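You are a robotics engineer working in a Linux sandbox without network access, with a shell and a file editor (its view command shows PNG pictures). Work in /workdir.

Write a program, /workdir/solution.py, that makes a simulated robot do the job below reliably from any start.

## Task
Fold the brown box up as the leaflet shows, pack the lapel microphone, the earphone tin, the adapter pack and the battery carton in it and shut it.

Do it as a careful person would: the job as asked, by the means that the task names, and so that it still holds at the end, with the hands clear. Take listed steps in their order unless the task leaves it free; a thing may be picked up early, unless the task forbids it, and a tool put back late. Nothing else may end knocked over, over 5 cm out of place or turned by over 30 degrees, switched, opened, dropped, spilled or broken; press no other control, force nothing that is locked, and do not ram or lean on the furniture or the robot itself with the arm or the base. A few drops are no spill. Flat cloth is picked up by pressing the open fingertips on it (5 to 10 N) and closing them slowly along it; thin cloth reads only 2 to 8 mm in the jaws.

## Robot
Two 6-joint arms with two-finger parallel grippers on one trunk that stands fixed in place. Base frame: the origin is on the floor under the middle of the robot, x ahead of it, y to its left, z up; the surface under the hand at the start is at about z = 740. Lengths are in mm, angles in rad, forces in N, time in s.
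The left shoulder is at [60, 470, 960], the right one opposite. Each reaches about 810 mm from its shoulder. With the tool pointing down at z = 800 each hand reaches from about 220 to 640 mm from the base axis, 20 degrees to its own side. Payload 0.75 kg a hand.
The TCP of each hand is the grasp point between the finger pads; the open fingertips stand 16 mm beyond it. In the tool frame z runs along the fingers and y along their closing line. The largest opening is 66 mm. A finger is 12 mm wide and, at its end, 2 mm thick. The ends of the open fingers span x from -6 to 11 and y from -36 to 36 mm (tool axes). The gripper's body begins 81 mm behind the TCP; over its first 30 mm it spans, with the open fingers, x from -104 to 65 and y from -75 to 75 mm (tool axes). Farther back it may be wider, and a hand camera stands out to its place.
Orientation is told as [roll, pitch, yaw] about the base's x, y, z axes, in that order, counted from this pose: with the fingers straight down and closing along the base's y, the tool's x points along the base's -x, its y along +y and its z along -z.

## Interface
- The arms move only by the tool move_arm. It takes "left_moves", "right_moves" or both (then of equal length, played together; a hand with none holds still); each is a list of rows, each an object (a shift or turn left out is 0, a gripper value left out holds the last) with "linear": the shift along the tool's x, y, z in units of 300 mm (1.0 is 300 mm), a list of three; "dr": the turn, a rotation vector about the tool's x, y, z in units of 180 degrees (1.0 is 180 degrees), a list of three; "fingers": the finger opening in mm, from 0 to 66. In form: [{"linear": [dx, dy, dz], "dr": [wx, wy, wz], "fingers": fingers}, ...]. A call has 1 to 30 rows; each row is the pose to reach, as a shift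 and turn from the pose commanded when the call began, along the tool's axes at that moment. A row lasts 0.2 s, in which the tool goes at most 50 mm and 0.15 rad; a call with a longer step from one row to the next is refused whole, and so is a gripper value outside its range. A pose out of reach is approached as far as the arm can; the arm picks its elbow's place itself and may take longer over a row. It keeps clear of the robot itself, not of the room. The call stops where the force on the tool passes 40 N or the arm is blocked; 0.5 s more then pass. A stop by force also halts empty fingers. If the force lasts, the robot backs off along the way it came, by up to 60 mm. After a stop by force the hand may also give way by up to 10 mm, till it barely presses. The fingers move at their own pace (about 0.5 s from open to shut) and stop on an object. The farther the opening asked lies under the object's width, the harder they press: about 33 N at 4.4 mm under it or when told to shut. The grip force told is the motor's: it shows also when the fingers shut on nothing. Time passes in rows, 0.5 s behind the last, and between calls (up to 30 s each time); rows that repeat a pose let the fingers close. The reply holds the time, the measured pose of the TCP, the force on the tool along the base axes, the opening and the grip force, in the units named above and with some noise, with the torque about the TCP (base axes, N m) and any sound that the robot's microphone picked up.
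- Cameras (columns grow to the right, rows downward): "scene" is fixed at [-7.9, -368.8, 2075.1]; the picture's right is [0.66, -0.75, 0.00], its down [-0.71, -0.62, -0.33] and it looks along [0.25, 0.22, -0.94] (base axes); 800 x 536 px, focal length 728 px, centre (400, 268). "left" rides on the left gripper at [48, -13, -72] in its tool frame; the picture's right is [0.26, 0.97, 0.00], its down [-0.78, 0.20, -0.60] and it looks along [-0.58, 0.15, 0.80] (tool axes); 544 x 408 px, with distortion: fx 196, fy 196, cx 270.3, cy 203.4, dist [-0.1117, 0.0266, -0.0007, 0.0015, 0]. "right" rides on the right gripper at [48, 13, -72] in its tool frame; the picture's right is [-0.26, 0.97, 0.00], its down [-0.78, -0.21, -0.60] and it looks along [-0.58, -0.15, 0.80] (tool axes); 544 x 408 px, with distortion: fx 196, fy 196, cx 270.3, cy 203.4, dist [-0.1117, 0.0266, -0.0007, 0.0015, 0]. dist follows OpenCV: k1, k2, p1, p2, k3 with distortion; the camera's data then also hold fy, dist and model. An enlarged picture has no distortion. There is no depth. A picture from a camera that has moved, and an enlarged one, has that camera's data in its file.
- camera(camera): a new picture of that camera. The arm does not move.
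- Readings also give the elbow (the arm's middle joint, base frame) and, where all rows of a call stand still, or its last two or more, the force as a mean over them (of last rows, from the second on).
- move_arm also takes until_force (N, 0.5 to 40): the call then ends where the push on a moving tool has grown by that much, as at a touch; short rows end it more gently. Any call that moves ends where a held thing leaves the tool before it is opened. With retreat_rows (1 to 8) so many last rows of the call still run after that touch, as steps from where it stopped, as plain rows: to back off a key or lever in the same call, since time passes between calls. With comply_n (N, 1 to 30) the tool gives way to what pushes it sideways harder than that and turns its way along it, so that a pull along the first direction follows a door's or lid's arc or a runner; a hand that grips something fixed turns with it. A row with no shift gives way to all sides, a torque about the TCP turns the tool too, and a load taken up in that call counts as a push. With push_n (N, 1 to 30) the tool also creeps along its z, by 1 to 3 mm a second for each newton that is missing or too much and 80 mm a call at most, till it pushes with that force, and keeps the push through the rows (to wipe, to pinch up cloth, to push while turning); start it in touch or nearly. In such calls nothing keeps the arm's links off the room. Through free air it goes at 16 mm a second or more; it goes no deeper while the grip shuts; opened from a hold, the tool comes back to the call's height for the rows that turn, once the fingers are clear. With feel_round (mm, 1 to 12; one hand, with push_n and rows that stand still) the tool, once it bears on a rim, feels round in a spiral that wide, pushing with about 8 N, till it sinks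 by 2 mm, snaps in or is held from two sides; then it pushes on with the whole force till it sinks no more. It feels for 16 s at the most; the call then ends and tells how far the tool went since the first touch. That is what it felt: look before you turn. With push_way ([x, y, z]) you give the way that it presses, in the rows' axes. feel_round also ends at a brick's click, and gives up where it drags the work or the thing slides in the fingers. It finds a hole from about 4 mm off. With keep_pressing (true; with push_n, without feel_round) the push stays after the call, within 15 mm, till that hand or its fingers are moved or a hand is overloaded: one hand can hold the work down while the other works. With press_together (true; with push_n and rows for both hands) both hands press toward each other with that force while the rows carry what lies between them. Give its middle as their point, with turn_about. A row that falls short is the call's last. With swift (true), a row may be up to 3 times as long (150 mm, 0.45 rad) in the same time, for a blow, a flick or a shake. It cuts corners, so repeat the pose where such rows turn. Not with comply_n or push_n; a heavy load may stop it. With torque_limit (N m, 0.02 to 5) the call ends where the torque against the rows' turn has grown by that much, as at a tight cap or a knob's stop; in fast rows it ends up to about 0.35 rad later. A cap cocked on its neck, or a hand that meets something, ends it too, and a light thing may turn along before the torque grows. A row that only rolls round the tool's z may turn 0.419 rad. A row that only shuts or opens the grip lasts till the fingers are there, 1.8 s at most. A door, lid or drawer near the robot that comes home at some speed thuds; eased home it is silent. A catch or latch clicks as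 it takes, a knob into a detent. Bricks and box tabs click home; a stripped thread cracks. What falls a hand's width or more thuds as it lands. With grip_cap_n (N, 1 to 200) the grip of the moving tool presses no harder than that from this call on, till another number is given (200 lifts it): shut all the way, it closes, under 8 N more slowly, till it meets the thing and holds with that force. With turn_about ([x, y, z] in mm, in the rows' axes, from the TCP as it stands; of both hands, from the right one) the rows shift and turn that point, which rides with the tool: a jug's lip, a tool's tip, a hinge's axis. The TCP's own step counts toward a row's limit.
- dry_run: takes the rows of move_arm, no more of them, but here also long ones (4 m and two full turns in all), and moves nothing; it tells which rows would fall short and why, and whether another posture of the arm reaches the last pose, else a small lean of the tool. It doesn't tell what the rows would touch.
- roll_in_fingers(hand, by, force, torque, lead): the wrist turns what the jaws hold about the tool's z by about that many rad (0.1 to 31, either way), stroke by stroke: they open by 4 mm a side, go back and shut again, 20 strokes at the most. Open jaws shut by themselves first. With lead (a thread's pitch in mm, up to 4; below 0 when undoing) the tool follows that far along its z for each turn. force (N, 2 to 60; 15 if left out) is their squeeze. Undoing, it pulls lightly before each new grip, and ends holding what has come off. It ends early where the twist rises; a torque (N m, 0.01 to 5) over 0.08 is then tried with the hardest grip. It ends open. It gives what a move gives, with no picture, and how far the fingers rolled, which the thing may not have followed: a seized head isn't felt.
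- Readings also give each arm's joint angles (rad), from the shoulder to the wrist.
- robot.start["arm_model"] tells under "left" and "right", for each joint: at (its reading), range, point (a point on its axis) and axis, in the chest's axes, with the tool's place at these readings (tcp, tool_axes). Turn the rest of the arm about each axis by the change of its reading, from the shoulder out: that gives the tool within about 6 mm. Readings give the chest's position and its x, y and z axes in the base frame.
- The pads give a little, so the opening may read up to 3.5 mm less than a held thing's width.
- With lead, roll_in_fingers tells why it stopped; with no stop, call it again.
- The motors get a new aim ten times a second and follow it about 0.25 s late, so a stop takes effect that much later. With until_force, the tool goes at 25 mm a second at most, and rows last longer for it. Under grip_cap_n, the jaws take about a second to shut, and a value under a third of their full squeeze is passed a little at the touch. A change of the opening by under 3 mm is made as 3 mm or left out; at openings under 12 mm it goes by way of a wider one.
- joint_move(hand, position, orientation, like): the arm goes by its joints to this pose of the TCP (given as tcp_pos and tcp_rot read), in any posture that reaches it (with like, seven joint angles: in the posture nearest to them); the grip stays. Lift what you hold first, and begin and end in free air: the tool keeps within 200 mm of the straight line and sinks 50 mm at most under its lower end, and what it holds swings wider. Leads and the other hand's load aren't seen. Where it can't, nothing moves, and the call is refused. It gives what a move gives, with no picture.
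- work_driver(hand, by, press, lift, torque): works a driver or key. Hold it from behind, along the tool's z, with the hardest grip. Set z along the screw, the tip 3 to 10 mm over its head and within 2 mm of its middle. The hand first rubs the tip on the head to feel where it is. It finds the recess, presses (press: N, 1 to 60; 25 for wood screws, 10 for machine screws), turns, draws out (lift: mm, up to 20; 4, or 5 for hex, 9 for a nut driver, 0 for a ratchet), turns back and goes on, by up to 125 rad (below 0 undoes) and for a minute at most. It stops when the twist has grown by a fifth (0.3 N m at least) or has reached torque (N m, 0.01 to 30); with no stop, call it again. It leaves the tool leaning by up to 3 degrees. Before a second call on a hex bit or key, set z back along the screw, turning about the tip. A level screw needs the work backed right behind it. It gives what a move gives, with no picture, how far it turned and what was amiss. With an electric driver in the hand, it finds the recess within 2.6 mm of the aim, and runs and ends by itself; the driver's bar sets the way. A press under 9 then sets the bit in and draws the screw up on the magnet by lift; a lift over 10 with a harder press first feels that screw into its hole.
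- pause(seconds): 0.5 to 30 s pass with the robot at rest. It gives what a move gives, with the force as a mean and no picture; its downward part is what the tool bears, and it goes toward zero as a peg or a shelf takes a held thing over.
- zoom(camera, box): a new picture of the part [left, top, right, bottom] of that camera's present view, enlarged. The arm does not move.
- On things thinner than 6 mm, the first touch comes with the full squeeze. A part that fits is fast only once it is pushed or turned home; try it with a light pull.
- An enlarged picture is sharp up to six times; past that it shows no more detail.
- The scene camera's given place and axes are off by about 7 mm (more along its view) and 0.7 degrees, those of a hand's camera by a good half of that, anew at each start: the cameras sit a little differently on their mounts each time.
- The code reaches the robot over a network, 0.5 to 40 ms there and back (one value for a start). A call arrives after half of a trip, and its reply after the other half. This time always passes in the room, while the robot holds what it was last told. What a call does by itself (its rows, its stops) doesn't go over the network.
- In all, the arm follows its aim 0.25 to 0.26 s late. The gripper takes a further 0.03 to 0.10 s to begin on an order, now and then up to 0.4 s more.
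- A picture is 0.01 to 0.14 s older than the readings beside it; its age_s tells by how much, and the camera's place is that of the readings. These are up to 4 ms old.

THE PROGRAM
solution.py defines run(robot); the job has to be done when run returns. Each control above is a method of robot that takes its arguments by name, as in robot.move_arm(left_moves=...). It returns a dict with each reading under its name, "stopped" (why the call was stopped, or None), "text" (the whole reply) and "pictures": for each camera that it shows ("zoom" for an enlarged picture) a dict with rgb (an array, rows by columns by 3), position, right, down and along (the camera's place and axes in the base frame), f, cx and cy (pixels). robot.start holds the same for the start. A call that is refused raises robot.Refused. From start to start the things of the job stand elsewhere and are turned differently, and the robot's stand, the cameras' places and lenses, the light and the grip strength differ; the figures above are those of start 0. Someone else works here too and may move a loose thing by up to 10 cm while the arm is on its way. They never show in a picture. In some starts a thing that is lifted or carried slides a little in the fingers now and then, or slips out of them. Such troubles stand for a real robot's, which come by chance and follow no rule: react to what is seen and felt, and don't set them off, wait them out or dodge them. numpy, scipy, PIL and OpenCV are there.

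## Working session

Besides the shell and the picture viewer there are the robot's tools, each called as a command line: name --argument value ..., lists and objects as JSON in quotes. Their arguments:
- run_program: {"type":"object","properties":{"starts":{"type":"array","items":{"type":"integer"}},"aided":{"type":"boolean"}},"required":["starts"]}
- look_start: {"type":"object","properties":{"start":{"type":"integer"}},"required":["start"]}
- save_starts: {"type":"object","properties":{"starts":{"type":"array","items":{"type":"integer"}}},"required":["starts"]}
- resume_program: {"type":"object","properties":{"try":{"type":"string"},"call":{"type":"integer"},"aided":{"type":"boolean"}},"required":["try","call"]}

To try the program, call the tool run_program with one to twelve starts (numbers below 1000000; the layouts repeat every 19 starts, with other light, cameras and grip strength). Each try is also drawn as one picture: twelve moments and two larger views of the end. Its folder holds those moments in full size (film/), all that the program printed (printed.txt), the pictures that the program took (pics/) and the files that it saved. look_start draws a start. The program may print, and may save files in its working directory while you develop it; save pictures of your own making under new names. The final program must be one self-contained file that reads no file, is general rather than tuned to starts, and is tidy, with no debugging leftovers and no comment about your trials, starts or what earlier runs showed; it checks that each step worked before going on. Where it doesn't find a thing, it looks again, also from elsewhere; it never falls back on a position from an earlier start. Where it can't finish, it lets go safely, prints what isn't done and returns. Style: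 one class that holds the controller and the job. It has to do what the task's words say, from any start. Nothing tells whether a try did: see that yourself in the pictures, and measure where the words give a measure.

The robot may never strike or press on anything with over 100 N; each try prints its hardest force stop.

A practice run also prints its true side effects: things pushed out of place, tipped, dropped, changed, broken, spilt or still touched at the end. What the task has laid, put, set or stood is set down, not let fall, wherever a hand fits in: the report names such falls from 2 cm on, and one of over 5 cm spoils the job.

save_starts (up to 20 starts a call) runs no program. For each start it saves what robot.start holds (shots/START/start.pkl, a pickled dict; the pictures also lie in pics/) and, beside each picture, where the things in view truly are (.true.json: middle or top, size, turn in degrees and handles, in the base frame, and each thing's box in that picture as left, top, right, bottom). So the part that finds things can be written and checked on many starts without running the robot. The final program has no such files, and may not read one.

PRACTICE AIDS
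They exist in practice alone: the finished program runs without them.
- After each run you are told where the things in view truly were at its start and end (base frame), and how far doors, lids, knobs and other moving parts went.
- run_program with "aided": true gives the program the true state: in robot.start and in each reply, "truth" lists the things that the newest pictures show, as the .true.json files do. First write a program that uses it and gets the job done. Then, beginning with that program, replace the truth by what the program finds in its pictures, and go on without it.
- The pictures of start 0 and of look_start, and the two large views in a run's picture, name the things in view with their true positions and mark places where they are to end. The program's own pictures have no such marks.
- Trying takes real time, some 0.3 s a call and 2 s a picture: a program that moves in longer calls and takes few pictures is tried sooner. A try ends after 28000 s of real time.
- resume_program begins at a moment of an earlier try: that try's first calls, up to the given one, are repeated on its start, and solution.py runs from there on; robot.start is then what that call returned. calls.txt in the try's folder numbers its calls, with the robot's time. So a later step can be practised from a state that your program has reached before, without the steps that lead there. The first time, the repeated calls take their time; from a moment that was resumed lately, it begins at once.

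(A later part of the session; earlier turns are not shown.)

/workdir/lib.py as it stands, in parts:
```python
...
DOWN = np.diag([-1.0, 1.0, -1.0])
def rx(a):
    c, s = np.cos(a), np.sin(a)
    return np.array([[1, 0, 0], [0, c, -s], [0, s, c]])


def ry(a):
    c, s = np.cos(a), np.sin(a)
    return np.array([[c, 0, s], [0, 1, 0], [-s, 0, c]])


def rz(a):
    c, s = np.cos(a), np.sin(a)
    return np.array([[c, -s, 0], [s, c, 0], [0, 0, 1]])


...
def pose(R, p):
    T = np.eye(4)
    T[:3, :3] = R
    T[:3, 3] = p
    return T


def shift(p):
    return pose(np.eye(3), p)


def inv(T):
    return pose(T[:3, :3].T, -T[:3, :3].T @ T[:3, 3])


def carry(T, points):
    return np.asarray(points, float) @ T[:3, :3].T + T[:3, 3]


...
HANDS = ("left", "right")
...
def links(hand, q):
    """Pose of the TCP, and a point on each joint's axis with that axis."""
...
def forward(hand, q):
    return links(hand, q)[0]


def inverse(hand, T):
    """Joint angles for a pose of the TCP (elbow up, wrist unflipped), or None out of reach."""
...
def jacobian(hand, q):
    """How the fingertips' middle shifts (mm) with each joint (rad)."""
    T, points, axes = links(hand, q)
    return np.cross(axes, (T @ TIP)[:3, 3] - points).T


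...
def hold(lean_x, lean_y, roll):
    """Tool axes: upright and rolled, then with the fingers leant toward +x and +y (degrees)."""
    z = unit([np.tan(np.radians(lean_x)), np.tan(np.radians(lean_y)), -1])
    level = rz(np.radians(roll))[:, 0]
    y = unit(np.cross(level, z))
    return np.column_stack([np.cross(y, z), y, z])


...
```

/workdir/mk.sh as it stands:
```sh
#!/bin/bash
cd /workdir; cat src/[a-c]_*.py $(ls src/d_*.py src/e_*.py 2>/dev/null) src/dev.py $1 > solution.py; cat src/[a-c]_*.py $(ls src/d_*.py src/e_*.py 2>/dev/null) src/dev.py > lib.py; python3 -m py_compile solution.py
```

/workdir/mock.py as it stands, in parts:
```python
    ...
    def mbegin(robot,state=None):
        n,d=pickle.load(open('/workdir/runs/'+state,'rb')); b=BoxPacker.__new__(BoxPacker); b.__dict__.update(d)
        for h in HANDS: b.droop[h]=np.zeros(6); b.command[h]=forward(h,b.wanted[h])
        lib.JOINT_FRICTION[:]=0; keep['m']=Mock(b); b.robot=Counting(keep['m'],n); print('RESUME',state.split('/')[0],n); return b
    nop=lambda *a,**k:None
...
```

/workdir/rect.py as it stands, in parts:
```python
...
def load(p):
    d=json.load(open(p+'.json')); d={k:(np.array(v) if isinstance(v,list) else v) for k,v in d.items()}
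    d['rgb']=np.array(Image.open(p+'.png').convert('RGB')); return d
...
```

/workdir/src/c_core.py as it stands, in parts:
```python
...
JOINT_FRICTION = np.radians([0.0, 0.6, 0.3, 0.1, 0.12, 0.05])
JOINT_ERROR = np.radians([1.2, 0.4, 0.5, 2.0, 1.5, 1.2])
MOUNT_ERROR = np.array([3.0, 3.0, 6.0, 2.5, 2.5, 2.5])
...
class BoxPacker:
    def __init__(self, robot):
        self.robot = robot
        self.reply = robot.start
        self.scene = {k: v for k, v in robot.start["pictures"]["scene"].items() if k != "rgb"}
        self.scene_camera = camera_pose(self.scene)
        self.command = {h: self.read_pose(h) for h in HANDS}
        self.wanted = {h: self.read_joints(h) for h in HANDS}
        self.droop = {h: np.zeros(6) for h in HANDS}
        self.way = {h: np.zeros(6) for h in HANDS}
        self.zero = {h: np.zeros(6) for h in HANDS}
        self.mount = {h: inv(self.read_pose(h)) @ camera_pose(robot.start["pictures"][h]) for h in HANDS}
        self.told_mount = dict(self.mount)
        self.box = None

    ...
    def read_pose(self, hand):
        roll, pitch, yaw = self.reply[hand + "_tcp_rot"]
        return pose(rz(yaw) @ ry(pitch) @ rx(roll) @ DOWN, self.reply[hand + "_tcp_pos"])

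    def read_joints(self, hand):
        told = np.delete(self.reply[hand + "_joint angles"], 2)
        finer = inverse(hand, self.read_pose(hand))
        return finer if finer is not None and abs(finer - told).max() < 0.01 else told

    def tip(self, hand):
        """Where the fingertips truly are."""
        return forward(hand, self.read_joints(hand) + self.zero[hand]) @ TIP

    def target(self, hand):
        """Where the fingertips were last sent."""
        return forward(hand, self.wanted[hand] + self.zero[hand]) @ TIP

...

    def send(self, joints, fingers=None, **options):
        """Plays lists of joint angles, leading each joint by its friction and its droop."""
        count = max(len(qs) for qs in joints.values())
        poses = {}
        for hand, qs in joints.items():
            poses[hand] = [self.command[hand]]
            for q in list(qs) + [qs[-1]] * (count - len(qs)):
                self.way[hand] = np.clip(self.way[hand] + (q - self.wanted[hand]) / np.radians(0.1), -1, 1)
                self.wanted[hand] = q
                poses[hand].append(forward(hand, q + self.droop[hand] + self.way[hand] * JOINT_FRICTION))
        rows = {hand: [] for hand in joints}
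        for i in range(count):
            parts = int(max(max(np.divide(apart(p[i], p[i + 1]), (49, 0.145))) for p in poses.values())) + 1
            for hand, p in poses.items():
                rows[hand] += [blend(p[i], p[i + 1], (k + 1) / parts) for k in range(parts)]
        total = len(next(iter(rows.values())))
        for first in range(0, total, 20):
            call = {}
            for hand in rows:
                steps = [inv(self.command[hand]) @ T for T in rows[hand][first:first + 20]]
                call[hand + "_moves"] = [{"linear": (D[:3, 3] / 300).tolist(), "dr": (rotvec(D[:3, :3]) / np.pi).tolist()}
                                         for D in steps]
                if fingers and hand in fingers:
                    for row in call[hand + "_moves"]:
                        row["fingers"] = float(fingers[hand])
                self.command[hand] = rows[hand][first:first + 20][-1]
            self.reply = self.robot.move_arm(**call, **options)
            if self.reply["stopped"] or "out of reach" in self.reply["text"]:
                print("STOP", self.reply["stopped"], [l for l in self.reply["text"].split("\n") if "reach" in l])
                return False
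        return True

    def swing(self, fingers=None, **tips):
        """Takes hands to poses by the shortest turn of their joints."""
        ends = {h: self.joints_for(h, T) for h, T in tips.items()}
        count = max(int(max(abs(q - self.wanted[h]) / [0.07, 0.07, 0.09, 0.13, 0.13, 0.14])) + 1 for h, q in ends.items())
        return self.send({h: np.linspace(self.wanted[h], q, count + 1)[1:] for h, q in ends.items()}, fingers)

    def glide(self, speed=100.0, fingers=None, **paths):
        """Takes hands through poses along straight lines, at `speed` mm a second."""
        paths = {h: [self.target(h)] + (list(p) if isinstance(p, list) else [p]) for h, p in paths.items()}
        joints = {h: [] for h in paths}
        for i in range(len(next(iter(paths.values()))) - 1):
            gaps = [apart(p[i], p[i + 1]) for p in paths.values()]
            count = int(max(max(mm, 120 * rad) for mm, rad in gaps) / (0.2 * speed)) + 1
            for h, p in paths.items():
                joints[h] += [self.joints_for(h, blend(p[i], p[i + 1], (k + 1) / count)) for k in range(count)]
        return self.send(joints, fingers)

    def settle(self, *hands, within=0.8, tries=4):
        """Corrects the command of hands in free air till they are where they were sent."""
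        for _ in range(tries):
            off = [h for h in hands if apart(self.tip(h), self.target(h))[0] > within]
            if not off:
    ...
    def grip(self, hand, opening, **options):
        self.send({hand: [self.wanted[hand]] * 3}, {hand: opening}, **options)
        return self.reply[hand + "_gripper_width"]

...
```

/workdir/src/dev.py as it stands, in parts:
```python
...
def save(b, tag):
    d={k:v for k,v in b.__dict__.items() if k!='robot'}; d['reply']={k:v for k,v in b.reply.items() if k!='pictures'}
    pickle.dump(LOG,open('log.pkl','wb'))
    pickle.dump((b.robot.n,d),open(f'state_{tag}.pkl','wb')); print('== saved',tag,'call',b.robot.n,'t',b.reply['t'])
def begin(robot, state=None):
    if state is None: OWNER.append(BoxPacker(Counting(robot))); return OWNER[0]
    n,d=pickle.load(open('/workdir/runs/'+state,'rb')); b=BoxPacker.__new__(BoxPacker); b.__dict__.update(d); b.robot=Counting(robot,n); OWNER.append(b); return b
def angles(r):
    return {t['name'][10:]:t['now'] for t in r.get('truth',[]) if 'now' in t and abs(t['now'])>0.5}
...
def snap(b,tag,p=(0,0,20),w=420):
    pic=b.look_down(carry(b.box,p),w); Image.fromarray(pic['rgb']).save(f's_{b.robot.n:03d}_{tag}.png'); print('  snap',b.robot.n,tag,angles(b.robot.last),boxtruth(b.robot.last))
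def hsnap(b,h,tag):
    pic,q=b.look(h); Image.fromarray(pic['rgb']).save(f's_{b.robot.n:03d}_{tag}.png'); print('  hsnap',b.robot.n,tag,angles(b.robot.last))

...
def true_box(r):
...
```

resume_program --try "005_start14" --call 31 --aided true

```text
start 14: the program ran to its end; ended at 95 s after 36 calls; force stops 2, the hardest at 42 N; side effects: none; picture: runs/010_start14/film.png
truly, at the start (base frame, mm): brown box middle [427.0, 28.0, 741.0], turned -6.0 degrees; lapel microphone middle [560.0, -266.0, 754.0], turned -80.0 degrees; brown box inside top [427.0, 30.0, 743.0], turned -6.0 degrees; earphone tin middle [480.0, -276.0, 754.0], turned -83.0 degrees; adapter pack middle [405.0, -284.0, 754.0], turned -86.0 degrees; battery carton middle [339.0, -292.0, 753.0], turned -79.0 degrees; goods tray middle [453.0, -279.0, 745.0], turned -83.0 degrees; brown box left side middle [307.0, 42.0, 741.0], turned to 0.0 degrees (shut 90.0, open 0.0); brown box left front ear middle [294.0, -75.0, 741.0], turned to -0.0 degrees (shut 90.0, open 0.0); brown box front wall middle [414.0, -87.0, 741.0], turned to -0.0 degrees (shut 90.0, open 0.0); brown box inner wall middle [408.0, -142.0, 741.0], turned to 0.0 degrees (shut 90.0, open 0.0); brown box wall top middle [411.0, -115.0, 741.0], turned to -0.0 degrees (shut 90.0, open 0.0); brown box left back ear middle [320.0, 157.0, 741.0], turned to 0.0 degrees (shut 90.0, open 0.0); brown box back wall middle [440.0, 144.0, 741.0], turned to -0.0 degrees (shut 90.0, open 0.0); brown box right side middle [548.0, 14.0, 741.0], turned to 0.0 degrees (shut 90.0, open 0.0); brown box right front ear middle [534.0, -102.0, 741.0], turned to -0.0 degrees (shut 90.0, open 0.0)
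truly, at the end (base frame, mm): brown box middle [444.0, 46.0, 742.0], turned -7.0 degrees; lapel microphone middle [560.0, -266.0, 754.0], turned -80.0 degrees; brown box inside top [444.0, 48.0, 743.0], turned -7.0 degrees; earphone tin middle [480.0, -276.0, 754.0], turned -83.0 degrees; adapter pack middle [405.0, -284.0, 754.0], turned -86.0 degrees; battery carton middle [339.0, -292.0, 753.0], turned -79.0 degrees; brown box front wall middle [429.0, -69.0, 742.0], turned to 0.0 degrees (shut 90.0, open 0.0); brown box left side middle [324.0, 62.0, 742.0], turned to 1.2 degrees (shut 90.0, open 0.0); brown box wall top middle [426.0, -97.0, 742.0], turned to -0.0 degrees (shut 90.0, open 0.0); brown box inner wall middle [422.0, -124.0, 742.0], turned to -0.0 degrees (shut 90.0, open 0.0); brown box left back ear middle [339.0, 177.0, 742.0], turned to 0.0 degrees (shut 90.0, open 0.0); brown box right side middle [564.0, 31.0, 742.0], turned to 0.2 degrees (shut 90.0, open 0.0); brown box right front ear middle [549.0, -85.0, 742.0], turned to 0.0 degrees (shut 90.0, open 0.0); brown box left front ear middle [309.0, -55.0, 742.0], turned to 0.0 degrees (shut 90.0, open 0.0); brown box back wall middle [459.0, 162.0, 741.0], turned to -0.0 degrees (shut 90.0, open 0.0); brown box right back ear middle [579.0, 146.0, 742.0], turned to 0.0 degrees (shut 90.0, open 0.0)
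truly, parts that move: brown box left side turns from 90 (shut) to 0 (open) degrees: 0 at the start, 0 to 2 on the way, 1.2 at the end; brown box left front ear turns from 90 (shut) to 0 (open) degrees: -0 at the start, -0 to -0 on the way, 0 at the end; brown box front wall turns from 90 (shut) to 0 (open) degrees: -0 at the start, -0 to 0.1 on the way, 0 at the end; brown box inner wall turns from 90 (shut) to 0 (open) degrees: 0 at the start, 0 to 0 on the way, -0 at the end; brown box wall top turns from 90 (shut) to 0 (open) degrees: -0 at the start, -0 to -0 on the way, -0 at the end; brown box left back ear turns from 90 (shut) to 0 (open) degrees: 0 at the start, 0 to 0 on the way, 0 at the end; brown box back wall turns from 90 (shut) to 0 (open) degrees: -0 at the start, -0 to -0 on the way, -0 at the end; brown box right side turns from 90 (shut) to 0 (open) degrees: 0 at the start, 0 to 0.2 on the way, 0.2 at the end
  snap 32 0 {} [([427.0, 28.0, 741.0], -6.0, 0)]
down [-157.1   13.6    1.4] [-8.8, 16.1, 16.7] [-7.4, -9.2, 19.1] {} [4. 7.]
push [-150.9    7.2    1.5] [-17.2, 19.1, 21.4] [6.2, 2.0, 8.3] {} [4. 7.]
-1 [-145.4    5.     2.3] [-3.9, -1.1, -2.0] [4.4, 2.4, 6.7] {} [6. 7.]
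2 [-145.5    5.1    2.4] [-4.6, 0.6, -3.3] [5.2, 3.2, 7.2] {} [6. 7.]
5 [-145.5    5.     2.5] [-3.0, -3.6, -5.7] [5.2, 2.5, 6.8] {} [7. 7.]
8 [-145.3    5.3    3.8] [-2.8, -2.4, -7.6] [5.1, 2.8, 6.5] {'left side': 2.0} [7. 7.]
11 [-134.4   12.6    8.3] [0.2, -0.1, -5.6] [5.3, 2.0, 6.9] {'left side': 1.2} [7. 7.]
15 [-133.2   12.6   13.2] [0.7, -0.2, -5.6] [4.8, 2.3, 6.7] {'left side': 1.2} [7. 7.]
20 [-132.9   12.3   18.5] [0.2, -0.3, -6.2] [6.0, 1.2, 6.5] {'left side': 1.2} [7. 7.]
down [-158.9   11.4    1.5] [-7.0, 11.9, 16.0] [-7.6, -10.3, 21.2] {'left side': 1.2} [6. 9.]
STOP stopped in row 5 (left hand): the force on the tool passed its limit at 40 N (the readings are from after the stop); the commanded pose is now the measured one []
push [-154.4    7.6    1.7] [-2.9, 4.0, 6.8] [-4.3, -3.5, 4.8] {'left side': 1.2} [6. 9.]
20 [-153.3    6.6   28. ] [2.8, -5.2, -5.9] [-2.2, -1.0, 1.6] {'left side': 1.2} [6. 9.]
down [-159.8   11.8    1.2] [-10.9, 15.8, 24.5] [-7.9, -10.1, 20.3] {'left side': 1.2} [ 7. 10.]
STOP stopped in row 4 (left hand): the force on the tool passed its limit at 42 N (the readings are from after the stop); the commanded pose is now the measured one []
push [-160.    11.5    1.8] [0.9, -3.2, 5.1] [-3.5, -3.8, 2.2] {'left side': 1.2} [ 7. 10.]
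20 [-159.     9.6   27.9] [0.8, -2.3, -5.6] [-4.0, -4.9, 1.4] {'left side': 1.2} [ 7. 10.]
  snap 67 a {'left side': 1.2} [([444.0, 46.0, 742.0], -7.0, 0)]
== saved a call 67 t 94.8
```

```bash
cd /workdir; cat > an7.py <<'EOF'
from lib import *
import sys
LOGS=pickle.load(open(sys.argv[1]+'/log.pkl','rb'))
for h in HANDS:
    E=[];Tq=[]
    for n,cmd,r in LOGS:
        if r['stopped']: break
        a=r[h+'_tcp_rot']; T=pose(rz(a[2])@ry(a[1])@rx(a[0])@DOWN,r[h+'_tcp_pos']); q=inverse(h,T); qc=inverse(h,cmd[h])
        _,P,A=links(h,q); J=np.cross(A,T[:3,3]-P)/1000
        Tq.append(J@r[h+'_wrist_force']+A@r[h+'_moment']); E.append(q-qc)
    E=np.array(E);Tq=np.array(Tq)
    for j in range(6):
        x=np.polyfit(E[:,j],Tq[:,j],1); print(h,j,'kp %.1f off %.2f deg  res %.2f  range'%(x[0],np.degrees(-x[1]/x[0]),(np.polyval(x,E[:,j])-Tq[:,j]).std()),Tq[:,j].min().round(2),Tq[:,j].max().round(2))
    if h=='left': print(np.c_[np.degrees(E),Tq][:19].round(2))
EOF
python3 an7.py runs/010_start14
```

```text
left 0 kp 63.9 off -0.00 deg  res 0.37  range -0.3 2.91
left 1 kp 135.6 off 0.09 deg  res 0.93  range -4.91 3.32
left 2 kp 247.3 off -0.04 deg  res 0.86  range -2.86 4.96
left 3 kp 18.9 off -0.96 deg  res 0.33  range -0.16 1.12
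left 4 kp 134.9 off 0.06 deg  res 1.08  range -1.88 4.08
left 5 kp 6.8 off 0.44 deg  res 0.09  range -0.5 0.07
[[ 0.43 -0.55  0.89 -0.42 -0.28  0.9  -0.28 -0.1   2.14  0.27  1.5   0.06]
 [ 0.48 -0.62 -0.64 -0.11  0.54 -0.    0.26 -1.96 -1.25 -0.05 -0.05  0.04]
 [ 0.4  -0.51 -0.21 -0.38 -0.05  0.55 -0.1  -1.32 -0.42 -0.14  0.21 -0.01]
 [ 0.21  0.73  0.43 -0.23 -0.17  0.32  0.07  2.13  1.74  0.37  0.24  0.06]
 [ 0.01  0.79  0.24  0.05  0.17  0.18  0.13  1.71  1.04  0.27  0.18  0.04]
 [-0.1   0.83 -0.17 -0.56 -0.27  0.54  0.28  0.83 -1.36 -0.16 -1.19 -0.08]
 [ 0.18 -1.28  0.5  -0.08  0.85 -0.88 -0.09 -4.14  3.42  0.48  3.03 -0.15]
 [ 2.56 -1.47  1.08  0.    1.16 -1.49  2.91 -4.91  4.96  1.12  4.08 -0.5 ]
 [ 1.6   0.41  0.19  0.32  0.63  0.12  1.83  1.42  1.09  0.69  0.19  0.01]
 [ 1.6   0.78  0.15  0.11  0.31  0.38  1.78  2.14  1.88  0.77  0.29  0.01]
 [ 1.59  1.16  0.12 -0.09 -0.02  0.63  2.27  2.3   0.6   0.64 -0.68 -0.05]
 [ 1.57  1.38  0.12 -0.25 -0.14  1.02  1.86  3.32  1.38  0.68 -0.5  -0.01]
 [ 0.05  1.21  0.14 -0.49 -0.09  0.98 -0.03  2.41  1.1   0.28 -0.23  0.07]
 [ 0.    1.15  0.12 -0.69 -0.07  0.96 -0.15  2.44  1.07  0.1  -0.16 -0.02]
 [ 0.    1.18  0.01 -0.66  0.04  0.92  0.1   2.79  1.33  0.19 -0.14 -0.04]
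 [-0.21  0.93 -0.63 -0.03  0.23 -0.43  0.63  0.51 -2.86 -0.14 -1.88 -0.01]
 [ 0.12 -0.84 -0.18 -0.27  0.02  0.32  0.18 -2.07 -1.76 -0.15 -0.34  0.04]
 [ 0.15 -0.69  0.5  -0.62 -0.21  0.56 -0.3   0.74  2.44  0.17  1.24 -0.04]
 [ 0.04  0.61  0.34  0.01  0.12 -0.28 -0.03  2.43  1.87  0.18  0.28 -0.03]]
right 0 kp 149.2 off -0.17 deg  res 0.43  range -2.24 0.69
right 1 kp 186.4 off 0.77 deg  res 1.84  range -9.66 3.14
right 2 kp 163.9 off -0.29 deg  res 1.06  range -4.65 1.89
right 3 kp 1.2 off -11.76 deg  res 0.28  range -0.25 0.63
right 4 kp 81.2 off 0.41 deg  res 0.85  range -1.29 1.33
right 5 kp 1.8 off 0.07 deg  res 0.05  range -0.09 0.1
```

```bash
cd /workdir; python3 - <<'EOF'
p='src/c_core.py'; s=open(p).read()
s=s.replace('''JOINT_ERROR =''','''JOINT_STIFFNESS = np.array([75.0, 170.0, 200.0, 30.0, 100.0, 15.0]) * 1000      # N mm a rad
JOINT_ERROR =''')
s=s.replace('''        self.zero = {h: np.zeros(6) for h in HANDS}
''','''        self.push = {h: np.zeros(3) for h in HANDS}
        self.zero = {h: np.zeros(6) for h in HANDS}
''')
a=s.index('    def send('); e=s.index('        rows = {hand: [] for hand in joints}')
s=s[:a]+'''    def send(self, joints, fingers=None, push=None, **options):
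        """Plays lists of joint angles. Each joint is led by its friction, its droop and what it
        takes for the fingertips to push with the force given (which goes over to it evenly)."""
        count = max(len(qs) for qs in joints.values())
        poses = {}
        for hand, qs in joints.items():
            poses[hand] = [self.command[hand]]
            forces = np.linspace(self.push[hand], (push or {}).get(hand, self.push[hand]), count + 1)[1:]
            for q, force in zip(list(qs) + [qs[-1]] * (count - len(qs)), forces):
                self.way[hand] = np.clip(self.way[hand] + (q - self.wanted[hand]) / np.radians(0.1), -1, 1)
                self.wanted[hand], self.push[hand] = q, force
                lead = self.droop[hand] + self.way[hand] * JOINT_FRICTION + force @ jacobian(hand, q) / JOINT_STIFFNESS
                poses[hand].append(forward(hand, q + lead))
'''+s[e:]
s=s.replace('''                return False
        return True
''','''                for hand in rows:
                    self.command[hand], self.wanted[hand] = self.read_pose(hand), self.read_joints(hand)
                    self.push[hand], self.way[hand] = np.zeros(3), np.zeros(6)
                return False
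        return True
''')
s=s.replace("def glide(self, speed=100.0, fingers=None, **paths):","def glide(self, speed=100.0, fingers=None, push=None, **paths):")
s=s.replace('''for k in range(count)]
        return self.send(joints, fingers)
''','''for k in range(count)]
        return self.send(joints, fingers, push)

    def lean_on(self, **forces):
        """Changes the force (N, base axes) with which hands push where they are."""
        return self.send({h: [self.wanted[h]] * 3 for h in forces}, push=forces)
''')
open(p,'w').write(s)
p='src/dev.py'; s=open(p).read()
s=s.replace("b.__dict__.update(d);","b.push={h:np.zeros(3) for h in HANDS}; b.__dict__.update(d);")
open(p,'w').write(s)
p='mock.py'; s=open(p).read()
s=s.replace("b.__dict__.update(d)","b.push={h:np.zeros(3) for h in HANDS}; b.__dict__.update(d)").replace("lib.JOINT_FRICTION[:]=0;","lib.JOINT_FRICTION[:]=0; lib.JOINT_STIFFNESS[:]=1e12;")
open(p,'w').write(s)
EOF
cat > e4.py <<'EOF'
def run(robot):
    b=begin(robot,'005_start14/state_cal.pkl')
    live=robot is not None
    if live: snap(b,'0'); C=b.box@inv(true_box(b.robot.last))
    y=0; h='left'
    at=lambda p,R,off=0: b.box@pose(R,p)@shift([0,off,0])
    def sh(t):
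        B=C@true_box(b.reply) if live else b.box; w=b.reply['left_gripper_width']
        T=inv(B)@b.tip(h); print(t,'out',carry(T,[0,-w/2,0]).round(1),'in',carry(T,[0,w/2,0]).round(1),w,b.reply.get('left_grip_force'),b.reply['left_wrist_force'],b.reply.get('left_moment'),angles(b.reply),(inv(b.box)@B)[:2,3].round(0))
    L=hold(2.2,0,-90)
    b.swing(fingers={h:66},left=at([-84,y,60],L,-33))
    b.glide(left=at([-84,y,12],L,-33)); b.glide(speed=15,left=at([-84,y,6],L,-33)); b.settle(h); sh('over')
    b.glide(speed=15,left=at([-84,y,2.8],L,-33)); sh('on')
    b.lean_on(left=[0,0,-8]); sh('8')
    b.lean_on(left=[0,0,-16]); sh('16')
    b.grip(h,0,grip_cap_n=7); sh('shut'); save(b,'pinch')
    for a in (4,8,14,20,28,36):
        w=np.hypot(12.5+49*np.cos(np.radians(a*1.25)),49*np.sin(np.radians(a*1.25)))
        b.glide(speed=30,left=at([-84,y,2.8],hold(2.2-a,0,-90),-w/2)); sh(a)
    snap(b,'a',(-100,0,10),300); hsnap(b,h,'a')
    b.grip(h,66); sh('open'); b.lean_on(left=[0,0,0]); b.glide(left=shift([0,0,30])@b.target(h)); sh('up')
    save(b,'b')
EOF
./mk.sh e4.py; python3 mock.py e4.py 2>&1 | tail -1
```

```text
MOCK {'left q5': (51.9, 4), 'left lim': (4.7, 13), 'left elbow': (31.0, 13), 'left stand': (45.7, (7, 'rail')), 'left table': (51.6, (15, 'rail')), 'right q5': (81.1, 1), 'right lim': (44.4, 16), 'right elbow': (108.1, 16), 'right stand': (164.4, (1, 'f-1')), 'right table': (344.7, (1, 'cam'))}
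```

resume_program --try "005_start14" --call 31 --aided true

```text
start 14: the program ran to its end; ended at 88 s after 23 calls; force stops 1, the hardest at 40 N; side effects: none; picture: runs/011_start14/film.png
truly, at the start (base frame, mm): brown box middle [427.0, 28.0, 741.0], turned -6.0 degrees; lapel microphone middle [560.0, -266.0, 754.0], turned -80.0 degrees; brown box inside top [427.0, 30.0, 743.0], turned -6.0 degrees; earphone tin middle [480.0, -276.0, 754.0], turned -83.0 degrees; adapter pack middle [405.0, -284.0, 754.0], turned -86.0 degrees; battery carton middle [339.0, -292.0, 753.0], turned -79.0 degrees; goods tray middle [453.0, -279.0, 745.0], turned -83.0 degrees; brown box left side middle [307.0, 42.0, 741.0], turned to 0.0 degrees (shut 90.0, open 0.0); brown box left front ear middle [294.0, -75.0, 741.0], turned to -0.0 degrees (shut 90.0, open 0.0); brown box front wall middle [414.0, -87.0, 741.0], turned to -0.0 degrees (shut 90.0, open 0.0); brown box inner wall middle [408.0, -142.0, 741.0], turned to 0.0 degrees (shut 90.0, open 0.0); brown box wall top middle [411.0, -115.0, 741.0], turned to -0.0 degrees (shut 90.0, open 0.0); brown box left back ear middle [320.0, 157.0, 741.0], turned to 0.0 degrees (shut 90.0, open 0.0); brown box back wall middle [440.0, 144.0, 741.0], turned to -0.0 degrees (shut 90.0, open 0.0); brown box right side middle [548.0, 14.0, 741.0], turned to 0.0 degrees (shut 90.0, open 0.0); brown box right front ear middle [534.0, -102.0, 741.0], turned to -0.0 degrees (shut 90.0, open 0.0)
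truly, at the end (base frame, mm): brown box middle [416.0, 34.0, 741.0], turned -7.0 degrees; lapel microphone middle [560.0, -266.0, 754.0], turned -80.0 degrees; brown box inside top [417.0, 35.0, 743.0], turned -7.0 degrees; earphone tin middle [480.0, -276.0, 754.0], turned -83.0 degrees; adapter pack middle [405.0, -284.0, 754.0], turned -86.0 degrees; battery carton middle [339.0, -292.0, 753.0], turned -79.0 degrees; brown box left side middle [296.0, 49.0, 742.0], turned to 0.8 degrees (shut 90.0, open 0.0); brown box left back ear middle [311.0, 164.0, 742.0], turned to 0.4 degrees (shut 90.0, open 0.0); brown box left front ear middle [281.0, -67.0, 742.0], turned to 0.3 degrees (shut 90.0, open 0.0); brown box front wall middle [401.0, -82.0, 742.0], turned to 0.3 degrees (shut 90.0, open 0.0); brown box back wall middle [431.0, 149.0, 742.0], turned to 0.0 degrees (shut 90.0, open 0.0); brown box wall top middle [398.0, -109.0, 742.0], turned to -0.0 degrees (shut 90.0, open 0.0); brown box inner wall middle [394.0, -137.0, 742.0], turned to -0.0 degrees (shut 90.0, open 0.0); brown box right side middle [537.0, 18.0, 742.0], turned to 0.1 degrees (shut 90.0, open 0.0); brown box left lid wing middle [336.0, 276.0, 742.0], turned to 0.2 degrees (shut 90.0, open 0.0); brown box right back ear middle [551.0, 133.0, 742.0], turned to 0.3 degrees (shut 90.0, open 0.0)
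truly, parts that move: brown box left side turns from 90 (shut) to 0 (open) degrees: 0 at the start, 0 to 16.2 on the way, 0.8 at the end; brown box left front ear turns from 90 (shut) to 0 (open) degrees: -0 at the start, -0 to 0.3 on the way, 0.3 at the end; brown box front wall turns from 90 (shut) to 0 (open) degrees: -0 at the start, -0 to 0.3 on the way, 0.3 at the end; brown box inner wall turns from 90 (shut) to 0 (open) degrees: 0 at the start, 0 to 0 on the way, -0 at the end; brown box wall top turns from 90 (shut) to 0 (open) degrees: -0 at the start, -0 to -0 on the way, -0 at the end; brown box left back ear turns from 90 (shut) to 0 (open) degrees: 0 at the start, 0 to 0.4 on the way, 0.4 at the end; brown box back wall turns from 90 (shut) to 0 (open) degrees: -0 at the start, -0 to 0.1 on the way, 0 at the end; brown box right side turns from 90 (shut) to 0 (open) degrees: 0 at the start, 0 to 0.1 on the way, 0.1 at the end
  snap 32 0 {} [([427.0, 28.0, 741.0], -6.0, 0)]
over out [-150.2    1.1    1.9] in [-84.2   1.3   4.2] 66.1 0.1 [3.5, -7.1, -5.5] [0.25, 0.08, -0.05] {} [-0.  0.]
on out [-149.8   -0.8    1.6] in [-83.8  -0.6   4.1] 66.1 0.0 [-2.3, 3.5, 2.6] [0.24, 0.13, -0.03] {} [-0.  0.]
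8 out [-149.2   -0.5    0.9] in [-83.7  -0.4   3.4] 65.5 0.0 [-5.8, 9.6, 17.9] [-0.05, -0.75, 0.02] {} [-0.  0.]
16 out [-149.5   -0.6    0.7] in [-83.7  -0.4   3.3] 65.8 0.1 [-3.4, 4.2, 26.4] [0.27, -0.98, -0.02] {} [-0.  0.]
shut out [-145.3   -0.8    0.7] in [-83.8  -0.7   3.2] 61.5 7.0 [-2.9, 5.0, 26.0] [-0.1, -0.85, 0.03] {} [-0.  0.]
== saved pinch call 43 t 77.6
4 out [-145.2   -0.4    4.6] in [-83.7  -0.1   3.2] 61.5 7.4 [-4.3, 6.2, 25.4] [-0.06, -1.05, -0.01] {'left side': 4.9} [-0.  0.]
8 out [-144.8   -0.3    8.5] in [-83.8  -0.2   3.1] 61.2 6.1 [-3.9, 6.1, 25.3] [-0.03, -1.16, 0.06] {'left side': 9.6} [-0.  0.]
14 out [-143.6   -0.1   15. ] in [-83.9  -0.    3.2] 60.9 5.3 [-5.9, 7.4, 24.7] [-0.11, -1.17, 0.04] {'left side': 16.2} [0. 0.]
20 out [-129.8    0.7   17.2] in [-83.7   0.3   3.4] 48.1 0.0 [-2.1, 4.2, 19.8] [-0.14, -0.7, -0.13] {} [-1.  1.]
28 out [-109.5    0.6   15.4] in [-83.7   0.6   3.5] 28.4 0.1 [-2.1, 2.7, 19.2] [-0.11, -0.54, -0.03] {'left side': 0.6} [-6.  3.]
36 out [-85.6   1.2   3.4] in [-85.6   1.2   3.4] 0.0 12.3 [0.6, -0.5, 10.8] [-0.13, -0.19, 0.02] {'left side': 0.6} [-17.   8.]
  snap 50 a {'left side': 0.6} [([411.0, 37.0, 741.0], -8.0, 0)]
  hsnap 51 a {'left side': 0.6}
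STOP stopped in row 1 (left hand): the force on the tool passed its limit at 40 N (the readings are from after the stop); the commanded pose is now the measured one []
open out [-114.9    0.3   24.2] in [-86.8   1.1   4.8] 34.2 0.1 [-5.9, 4.6, 2.6] [0.06, 0.1, -0.05] {'left side': 0.8} [-11.   4.]
up out [-108.6    3.3   41.3] in [-91.8   4.   29.4] 20.6 0.1 [12.7, -14.1, -5.2] [-0.1, -0.27, 0.05] {'left side': 0.8} [-11.   4.]
== saved b call 54 t 87.5
```

```bash
cd /workdir; ls; ls src runs; cat mk.sh; wc -l src/*.py *.py
```

```text
__pycache__
an1.py
an2.py
an3.py
an4.py
an5.py
an6.py
an7.py
e1.py
e2.py
e3.py
e4.py
lib.py
lib0.py
mk.sh
mock.py
pics
rect.py
runs
sheet.py
shots
solution.py
src
start0
tmp
vis0.py
runs:
002_start3
003_start3
004_start1
004_start3
005_start14
006_start14
007_start14
008_start14
009_start14
010_start14
011_start14

src:
a_geom.py
b_blank.py
c_core.py
dev.py
#!/bin/bash
cd /workdir; cat src/[a-c]_*.py $(ls src/d_*.py src/e_*.py 2>/dev/null) src/dev.py $1 > solution.py; cat src/[a-c]_*.py $(ls src/d_*.py src/e_*.py 2>/dev/null) src/dev.py > lib.py; python3 -m py_compile solution.py
   142 src/a_geom.py
   143 src/b_blank.py
   211 src/c_core.py
    42 src/dev.py
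    14 an1.py
    31 an2.py
    25 an3.py
    12 an4.py
    16 an5.py
    15 an6.py
    14 an7.py
    16 e1.py
    31 e2.py
     2 e3.py
    22 e4.py
   538 lib.py
    75 lib0.py
   115 mock.py
    21 rect.py
     9 sheet.py
   560 solution.py
    61 vis0.py
  2115 total
```

```bash
cd /workdir; cat src/a_geom.py src/b_blank.py
```

```text
import cv2
import numpy as np
from scipy.ndimage import gaussian_filter, map_coordinates
from scipy.optimize import least_squares
from scipy.spatial.transform import Rotation

# ---------------------------------------------------------------- rigid motions

DOWN = np.diag([-1.0, 1.0, -1.0])


def rx(a):
    c, s = np.cos(a), np.sin(a)
    return np.array([[1, 0, 0], [0, c, -s], [0, s, c]])


def ry(a):
    c, s = np.cos(a), np.sin(a)
    return np.array([[c, 0, s], [0, 1, 0], [-s, 0, c]])


def rz(a):
    c, s = np.cos(a), np.sin(a)
    return np.array([[c, -s, 0], [s, c, 0], [0, 0, 1]])


def rotvec(R):
    return Rotation.from_matrix(R).as_rotvec()


def rotmat(w):
    return cv2.Rodrigues(np.asarray(w, float))[0]


def pose(R, p):
    T = np.eye(4)
    T[:3, :3] = R
    T[:3, 3] = p
    return T


def shift(p):
    return pose(np.eye(3), p)


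def inv(T):
    return pose(T[:3, :3].T, -T[:3, :3].T @ T[:3, 3])


def carry(T, points):
    return np.asarray(points, float) @ T[:3, :3].T + T[:3, 3]


def unit(v):
    v = np.asarray(v, float)
    return v / np.linalg.norm(v)


def blend(A, B, f):
    turn = rotvec(A[:3, :3].T @ B[:3, :3])
    return pose(A[:3, :3] @ rotmat(f * turn), A[:3, 3] + f * (B[:3, 3] - A[:3, 3]))


def apart(A, B):
    """Distance in mm and angle in rad between two poses."""
    return np.linalg.norm(A[:3, 3] - B[:3, 3]), np.linalg.norm(rotvec(A[:3, :3].T @ B[:3, :3]))


def nudged(T, x):
    """T shifted by x[:3] and turned by x[3:], a turn counting as mm at a lever of 200 mm."""
    return pose(rotmat(x[3:6] / 200) @ T[:3, :3], T[:3, 3] + x[:3])


def yaw_of(T):
    return np.arctan2(T[1, 0], T[0, 0])


# ---------------------------------------------------------------- the arms

HANDS = ("left", "right")
MIRROR = {"left": -1.0, "right": 1.0}
SHOULDER = {"left": np.array([60.0, 470.0, 960.0]), "right": np.array([60.0, -470.0, 960.0])}
UPPER_ARM, FOREARM, WRIST_TO_TCP = np.array([60.0, 0.0, 300.0]), 300.0, 199.7
JOINT_LOW = np.array([-3.05, -1.81, 0.04, -3.05, -1.83, -3.05])
JOINT_HIGH = np.array([3.05, 1.22, 3.10, 3.05, 2.19, 3.05])
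TIP = shift([2.5, 0.0, 16.0])          # the middle between the fingertips, from the TCP


def links(hand, q):
    """Pose of the TCP, and a point on each joint's axis with that axis."""
    s, shoulder = MIRROR[hand], SHOULDER[hand]
    R1 = rz(s * q[0])
    elbow = shoulder + R1 @ ry(q[1]) @ UPPER_ARM
    R3 = R1 @ ry(q[1] + q[2])
    wrist = elbow + FOREARM * R3[:, 2]
    R4 = R3 @ rz(s * q[3])
    R6 = R4 @ ry(q[4]) @ rz(s * q[5])
    points = np.array([shoulder, shoulder, elbow, wrist, wrist, wrist])
    axes = np.array([[0, 0, s], R1[:, 1], R1[:, 1], s * R3[:, 2], R4[:, 1], s * R6[:, 2]])
    return pose(R6, wrist + WRIST_TO_TCP * R6[:, 2]), points, axes


def forward(hand, q):
    return links(hand, q)[0]


def inverse(hand, T):
    """Joint angles for a pose of the TCP (elbow up, wrist unflipped), or None out of reach."""
    s = MIRROR[hand]
    w = T[:3, 3] - WRIST_TO_TCP * T[:3, 2] - SHOULDER[hand]
    upper, crook = np.linalg.norm(UPPER_ARM), np.arctan2(UPPER_ARM[0], UPPER_ARM[2])
    c = (w @ w - upper ** 2 - FOREARM ** 2) / (2 * upper * FOREARM)
    if abs(c) > 1:
        return None
    bend, q1 = np.arccos(c), np.arctan2(w[1], w[0])
    lean = np.arctan2(np.hypot(w[0], w[1]), w[2]) - np.arctan2(FOREARM * np.sin(bend), upper + FOREARM * c)
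    M = (rz(q1) @ ry(lean + bend)).T @ T[:3, :3]
    return np.array([s * q1, lean - crook, bend + crook, s * np.arctan2(M[1, 2], M[0, 2]),
                     np.arccos(np.clip(M[2, 2], -1, 1)), s * np.arctan2(M[2, 1], -M[2, 0])])


def jacobian(hand, q):
    """How the fingertips' middle shifts (mm) with each joint (rad)."""
    T, points, axes = links(hand, q)
    return np.cross(axes, (T @ TIP)[:3, 3] - points).T


def aim(lean, heading, roll):
    """Tool axes: the fingers point `lean` degrees off straight down, toward `heading` (degrees
    from +x); with roll 0 they close along y and with roll 90 along x, before the lean."""
    h = np.radians(heading)
    return rotmat(np.radians(lean) * np.array([np.sin(h), -np.cos(h), 0])) @ rz(np.radians(roll)) @ DOWN


def hold(lean_x, lean_y, roll):
    """Tool axes: upright and rolled, then with the fingers leant toward +x and +y (degrees)."""
    z = unit([np.tan(np.radians(lean_x)), np.tan(np.radians(lean_y)), -1])
    level = rz(np.radians(roll))[:, 0]
    y = unit(np.cross(level, z))
    return np.column_stack([np.cross(y, z), y, z])


# ---------------------------------------------------------------- the blank
# Box frame: origin on the table under the middle of the floor panel, x across the blank and away
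# from the robot, y along it toward the lid, z up.

TABLE = 740.0
CARD = 2.8
HALF_OUTLINE = [(76, 355.5), (87.7, 314.8), (93, 314.8), (93, 308), (133.3, 292.2), (133.3, 192.4),
                (122.5, 171.6), (109, 155.3), (99.5, 149.5), (93, 147.6), (93, 141.7), (97, 141.7), (97, 89),
                (100, 89), (100, 145.2), (134.4, 145.2), (143.8, 126), (143.8, 88.8), (145.6, 88.8),
                (145.6, -88.6), (143.8, -88.6), (143.8, -127.2), (134, -147.2), (100, -147.2), (100, -141),
                (94.2, -141), (90.8, -193.3), (70, -193.3), (69, -196.3), (37.5, -196.3), (36.5, -193.3)]
OUTLINE = np.array(HALF_OUTLINE + [(-x, y) for x, y in HALF_OUTLINE[::-1]])


def outline_samples(step=5.0):
    """Points along the flat blank's rim (box frame) with their outward normals."""
    points, normals = [], []
    for a, b in zip(OUTLINE, np.roll(OUTLINE, -1, 0)):
        length = np.linalg.norm(b - a)
        in_slit = a[0] == b[0] and 96 < abs(a[0]) < 101
        if length > 10 and not in_slit:
            t = (b - a) / length
            for f in np.linspace(3, length - 3, max(int(length / step), 2)):
                points.append([*(a + t * f), 0.0])
                normals.append([-t[1], t[0], 0.0])
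    return np.array(points), np.array(normals)


# ---------------------------------------------------------------- pictures


def camera_pose(picture):
    u, _, vt = np.linalg.svd(np.column_stack([picture["right"], picture["down"], picture["along"]]))
    return pose(u @ vt, picture["position"])


def project(picture, camera, points):
    d = (points - camera[:3, 3]) @ camera[:3, :3]
    z = np.maximum(d[..., 2], 1e-3)
    x, y = d[..., 0] / z, d[..., 1] / z
    if "dist" in picture:
        k1, k2, p1, p2, k3 = picture["dist"]
        r = np.minimum(x * x + y * y, 9)
        g = 1 + r * (k1 + r * (k2 + r * k3))
        x, y = x * g + 2 * p1 * x * y + p2 * (r + 2 * x * x), y * g + p1 * (r + 2 * y * y) + 2 * p2 * x * y
    return np.stack([picture["cx"] + picture["f"] * x, picture["cy"] + picture.get("fy", picture["f"]) * y], -1)


def sample(image, pixels):
    return map_coordinates(image, [pixels[..., 1] - 0.5, pixels[..., 0] - 0.5], order=1, mode="nearest")


def from_above(picture, camera, frame, xs, ys):
    """The picture laid on the xy plane of `frame`: row i is xs[i], column j is ys[j]."""
    x, y = np.meshgrid(xs, ys, indexing="ij")
    px = project(picture, camera, carry(frame, np.stack([x, y, 0 * x], -1))).astype(np.float32) - 0.5
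    return cv2.remap(picture["rgb"], px[..., 0], px[..., 1], cv2.INTER_LINEAR)


def warmth(rgb):
    """Red against blue, whatever the brightness: about 0.3 on the card and 0 on the table."""
    a = rgb.astype(np.float32)
    return (a[..., 0] - a[..., 2]) / (a[..., 0] + a[..., 2] + 25)


def search_blank(picture, camera):
    """Coarse pose of the flat blank on the table, and how well it matches (1 is perfect)."""
    cell = 4.0
    xs, ys = np.arange(-100, 1100, cell), np.arange(-700, 800, cell)
    top = from_above(picture, camera, shift([0, 0, TABLE + CARD]), xs, ys)
    warm = warmth(top)
    lit = top.mean(2) > 45
    warm -= np.median(warm[lit & (abs(xs - 500) < 250)[:, None] & (abs(ys) < 450)[None]].clip(max=0.12))
    score = (np.clip((warm - 0.09) / 0.04, -1, 1) * np.where(lit, 1, 0.3)).astype(np.float32)
    best, mid = (-np.inf,), 100
    for yaw in np.radians(np.arange(-50, 51, 2)):
        shape = np.zeros((2 * mid + 1, 2 * mid + 1), np.uint8)
        cv2.fillPoly(shape, [np.round((OUTLINE @ rz(yaw)[:2, :2].T)[:, ::-1] / cell + mid).astype(np.int32)], 1)
        ring = cv2.dilate(shape, np.ones((9, 9), np.uint8)) - shape
        match = cv2.matchTemplate(score, (shape / shape.sum() - ring / ring.sum()).astype(np.float32), cv2.TM_CCORR)
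        i, j = np.unravel_index(match.argmax(), match.shape)
        best = max(best, (match[i, j] / 2, yaw, xs[i + mid], ys[j + mid]))
    return pose(rz(best[1]), [best[2], best[3], TABLE]), best[0]


def fit_rim(picture, camera, reaches=(24, 16, 10, 6, 4, 3, 3)):
    """Refines a camera's pose in the box frame on the flat blank's rim. Gives the pose, its
    covariance and the number of rim points that agree, or None."""
    points, normals = outline_samples()
    rgb = picture["rgb"].astype(np.float32)
    brown, light = gaussian_filter(rgb[..., 0] - rgb[..., 2], 0.6), rgb.mean(2)
    height, width = light.shape
    x = np.zeros(6)
    for reach in reaches:
        T = nudged(camera, x)
        facing = ((T[:3, 3] - points) * normals).sum(1) > 0
        rim = points + np.outer(np.where(facing, 0, CARD), [0, 0, 1])
        px = project(picture, T, rim)
        along = project(picture, T, rim + np.cross(normals, [0, 0, 1])) - px
        n = np.c_[-along[:, 1], along[:, 0]] / (np.linalg.norm(along, axis=1)[:, None] + 1e-9)
        n *= np.sign(((project(picture, T, rim + normals) - px) * n).sum(1))[:, None]
        steps = np.arange(-reach - 3, reach + 3.01, 0.5)
        line = px[:, None] + steps[None, :, None] * n[:, None]
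        b, lum = sample(brown, line), sample(light, line)
        fall = (b[:, :-4] - b[:, 4:])[:, 4:-4]
        i, k = np.arange(len(px)), np.clip(fall.argmax(1), 1, fall.shape[1] - 2)
        before, peak, after = fall[i, k - 1], fall[i, k], fall[i, k + 1]
        offset = steps[k + 6] + 0.5 * np.clip(0.5 * (before - after) / np.minimum(before - 2 * peak + after, -1e-6), -1, 1)
        ok = (px > 4).all(1) & (px < [width - 4, height - 4]).all(1) & ((rim - T[:3, 3]) @ T[:3, 2] > 20)
        ok &= (peak > 8) & (lum[i, k + 12] > 0.55 * lum[i, k]) & (b[i, k + 12] < b[i, k] - 0.2 * lum[i, k])
        if ok.sum() < 30:
            return None
        seen = (px + offset[:, None] * n)[ok]
        fit = least_squares(lambda x: np.r_[((project(picture, nudged(camera, x), rim[ok]) - seen) * n[ok]).sum(1), 0.01 * x],
                            x, loss="cauchy", f_scale=max(reach / 8, 0.4))
        x = fit.x
    agree = int((abs(fit.fun[:-6]) < 0.8).sum())
    if agree < 0.75 * ok.sum():
        return None
    return nudged(camera, x), 0.25 * np.linalg.inv(fit.jac.T @ fit.jac), agree


FINGER_ENDS = [np.array([[-2.8, s * 33.2, 16], [8.4, s * 33.2, 16], [8.4, s * 35, 16]]) for s in (1, -1)]


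def fingertip_bounds(pictures, mount):
    """For each open fingertip in a hand camera's view: some directions, and how far it reaches along them."""
    light = np.sort([p["rgb"].mean(2) for p in pictures], axis=0)[-2].astype(np.float32)
    fine = cv2.resize(light, None, fx=4, fy=4, interpolation=cv2.INTER_CUBIC)
    rows, columns = np.indices(fine.shape)
    bounds = []
    for end in FINGER_ENDS:
        middle = end.mean(0)
        tip, root = project(pictures[0], mount, np.array([middle, middle * [1, 1.1, 0]]))
        near = np.hypot(columns / 4 - tip[0], rows / 4 - tip[1]) < 30
        dark = near & (fine < np.percentile(fine[near], [4, 80]).mean())
        _, labels, stats, _ = cv2.connectedComponentsWithStats(dark.astype(np.uint8))
        finger = labels == 1 + stats[1:, cv2.CC_STAT_AREA].argmax()
        ways = np.array([rz(a)[:2, :2] @ unit(tip - root) for a in np.radians([-50, -25, 0, 25, 50])])
        bounds.append((ways, ((np.c_[columns[finger], rows[finger]] + 0.5) / 4 @ ways.T).max(0)))
    return bounds
```

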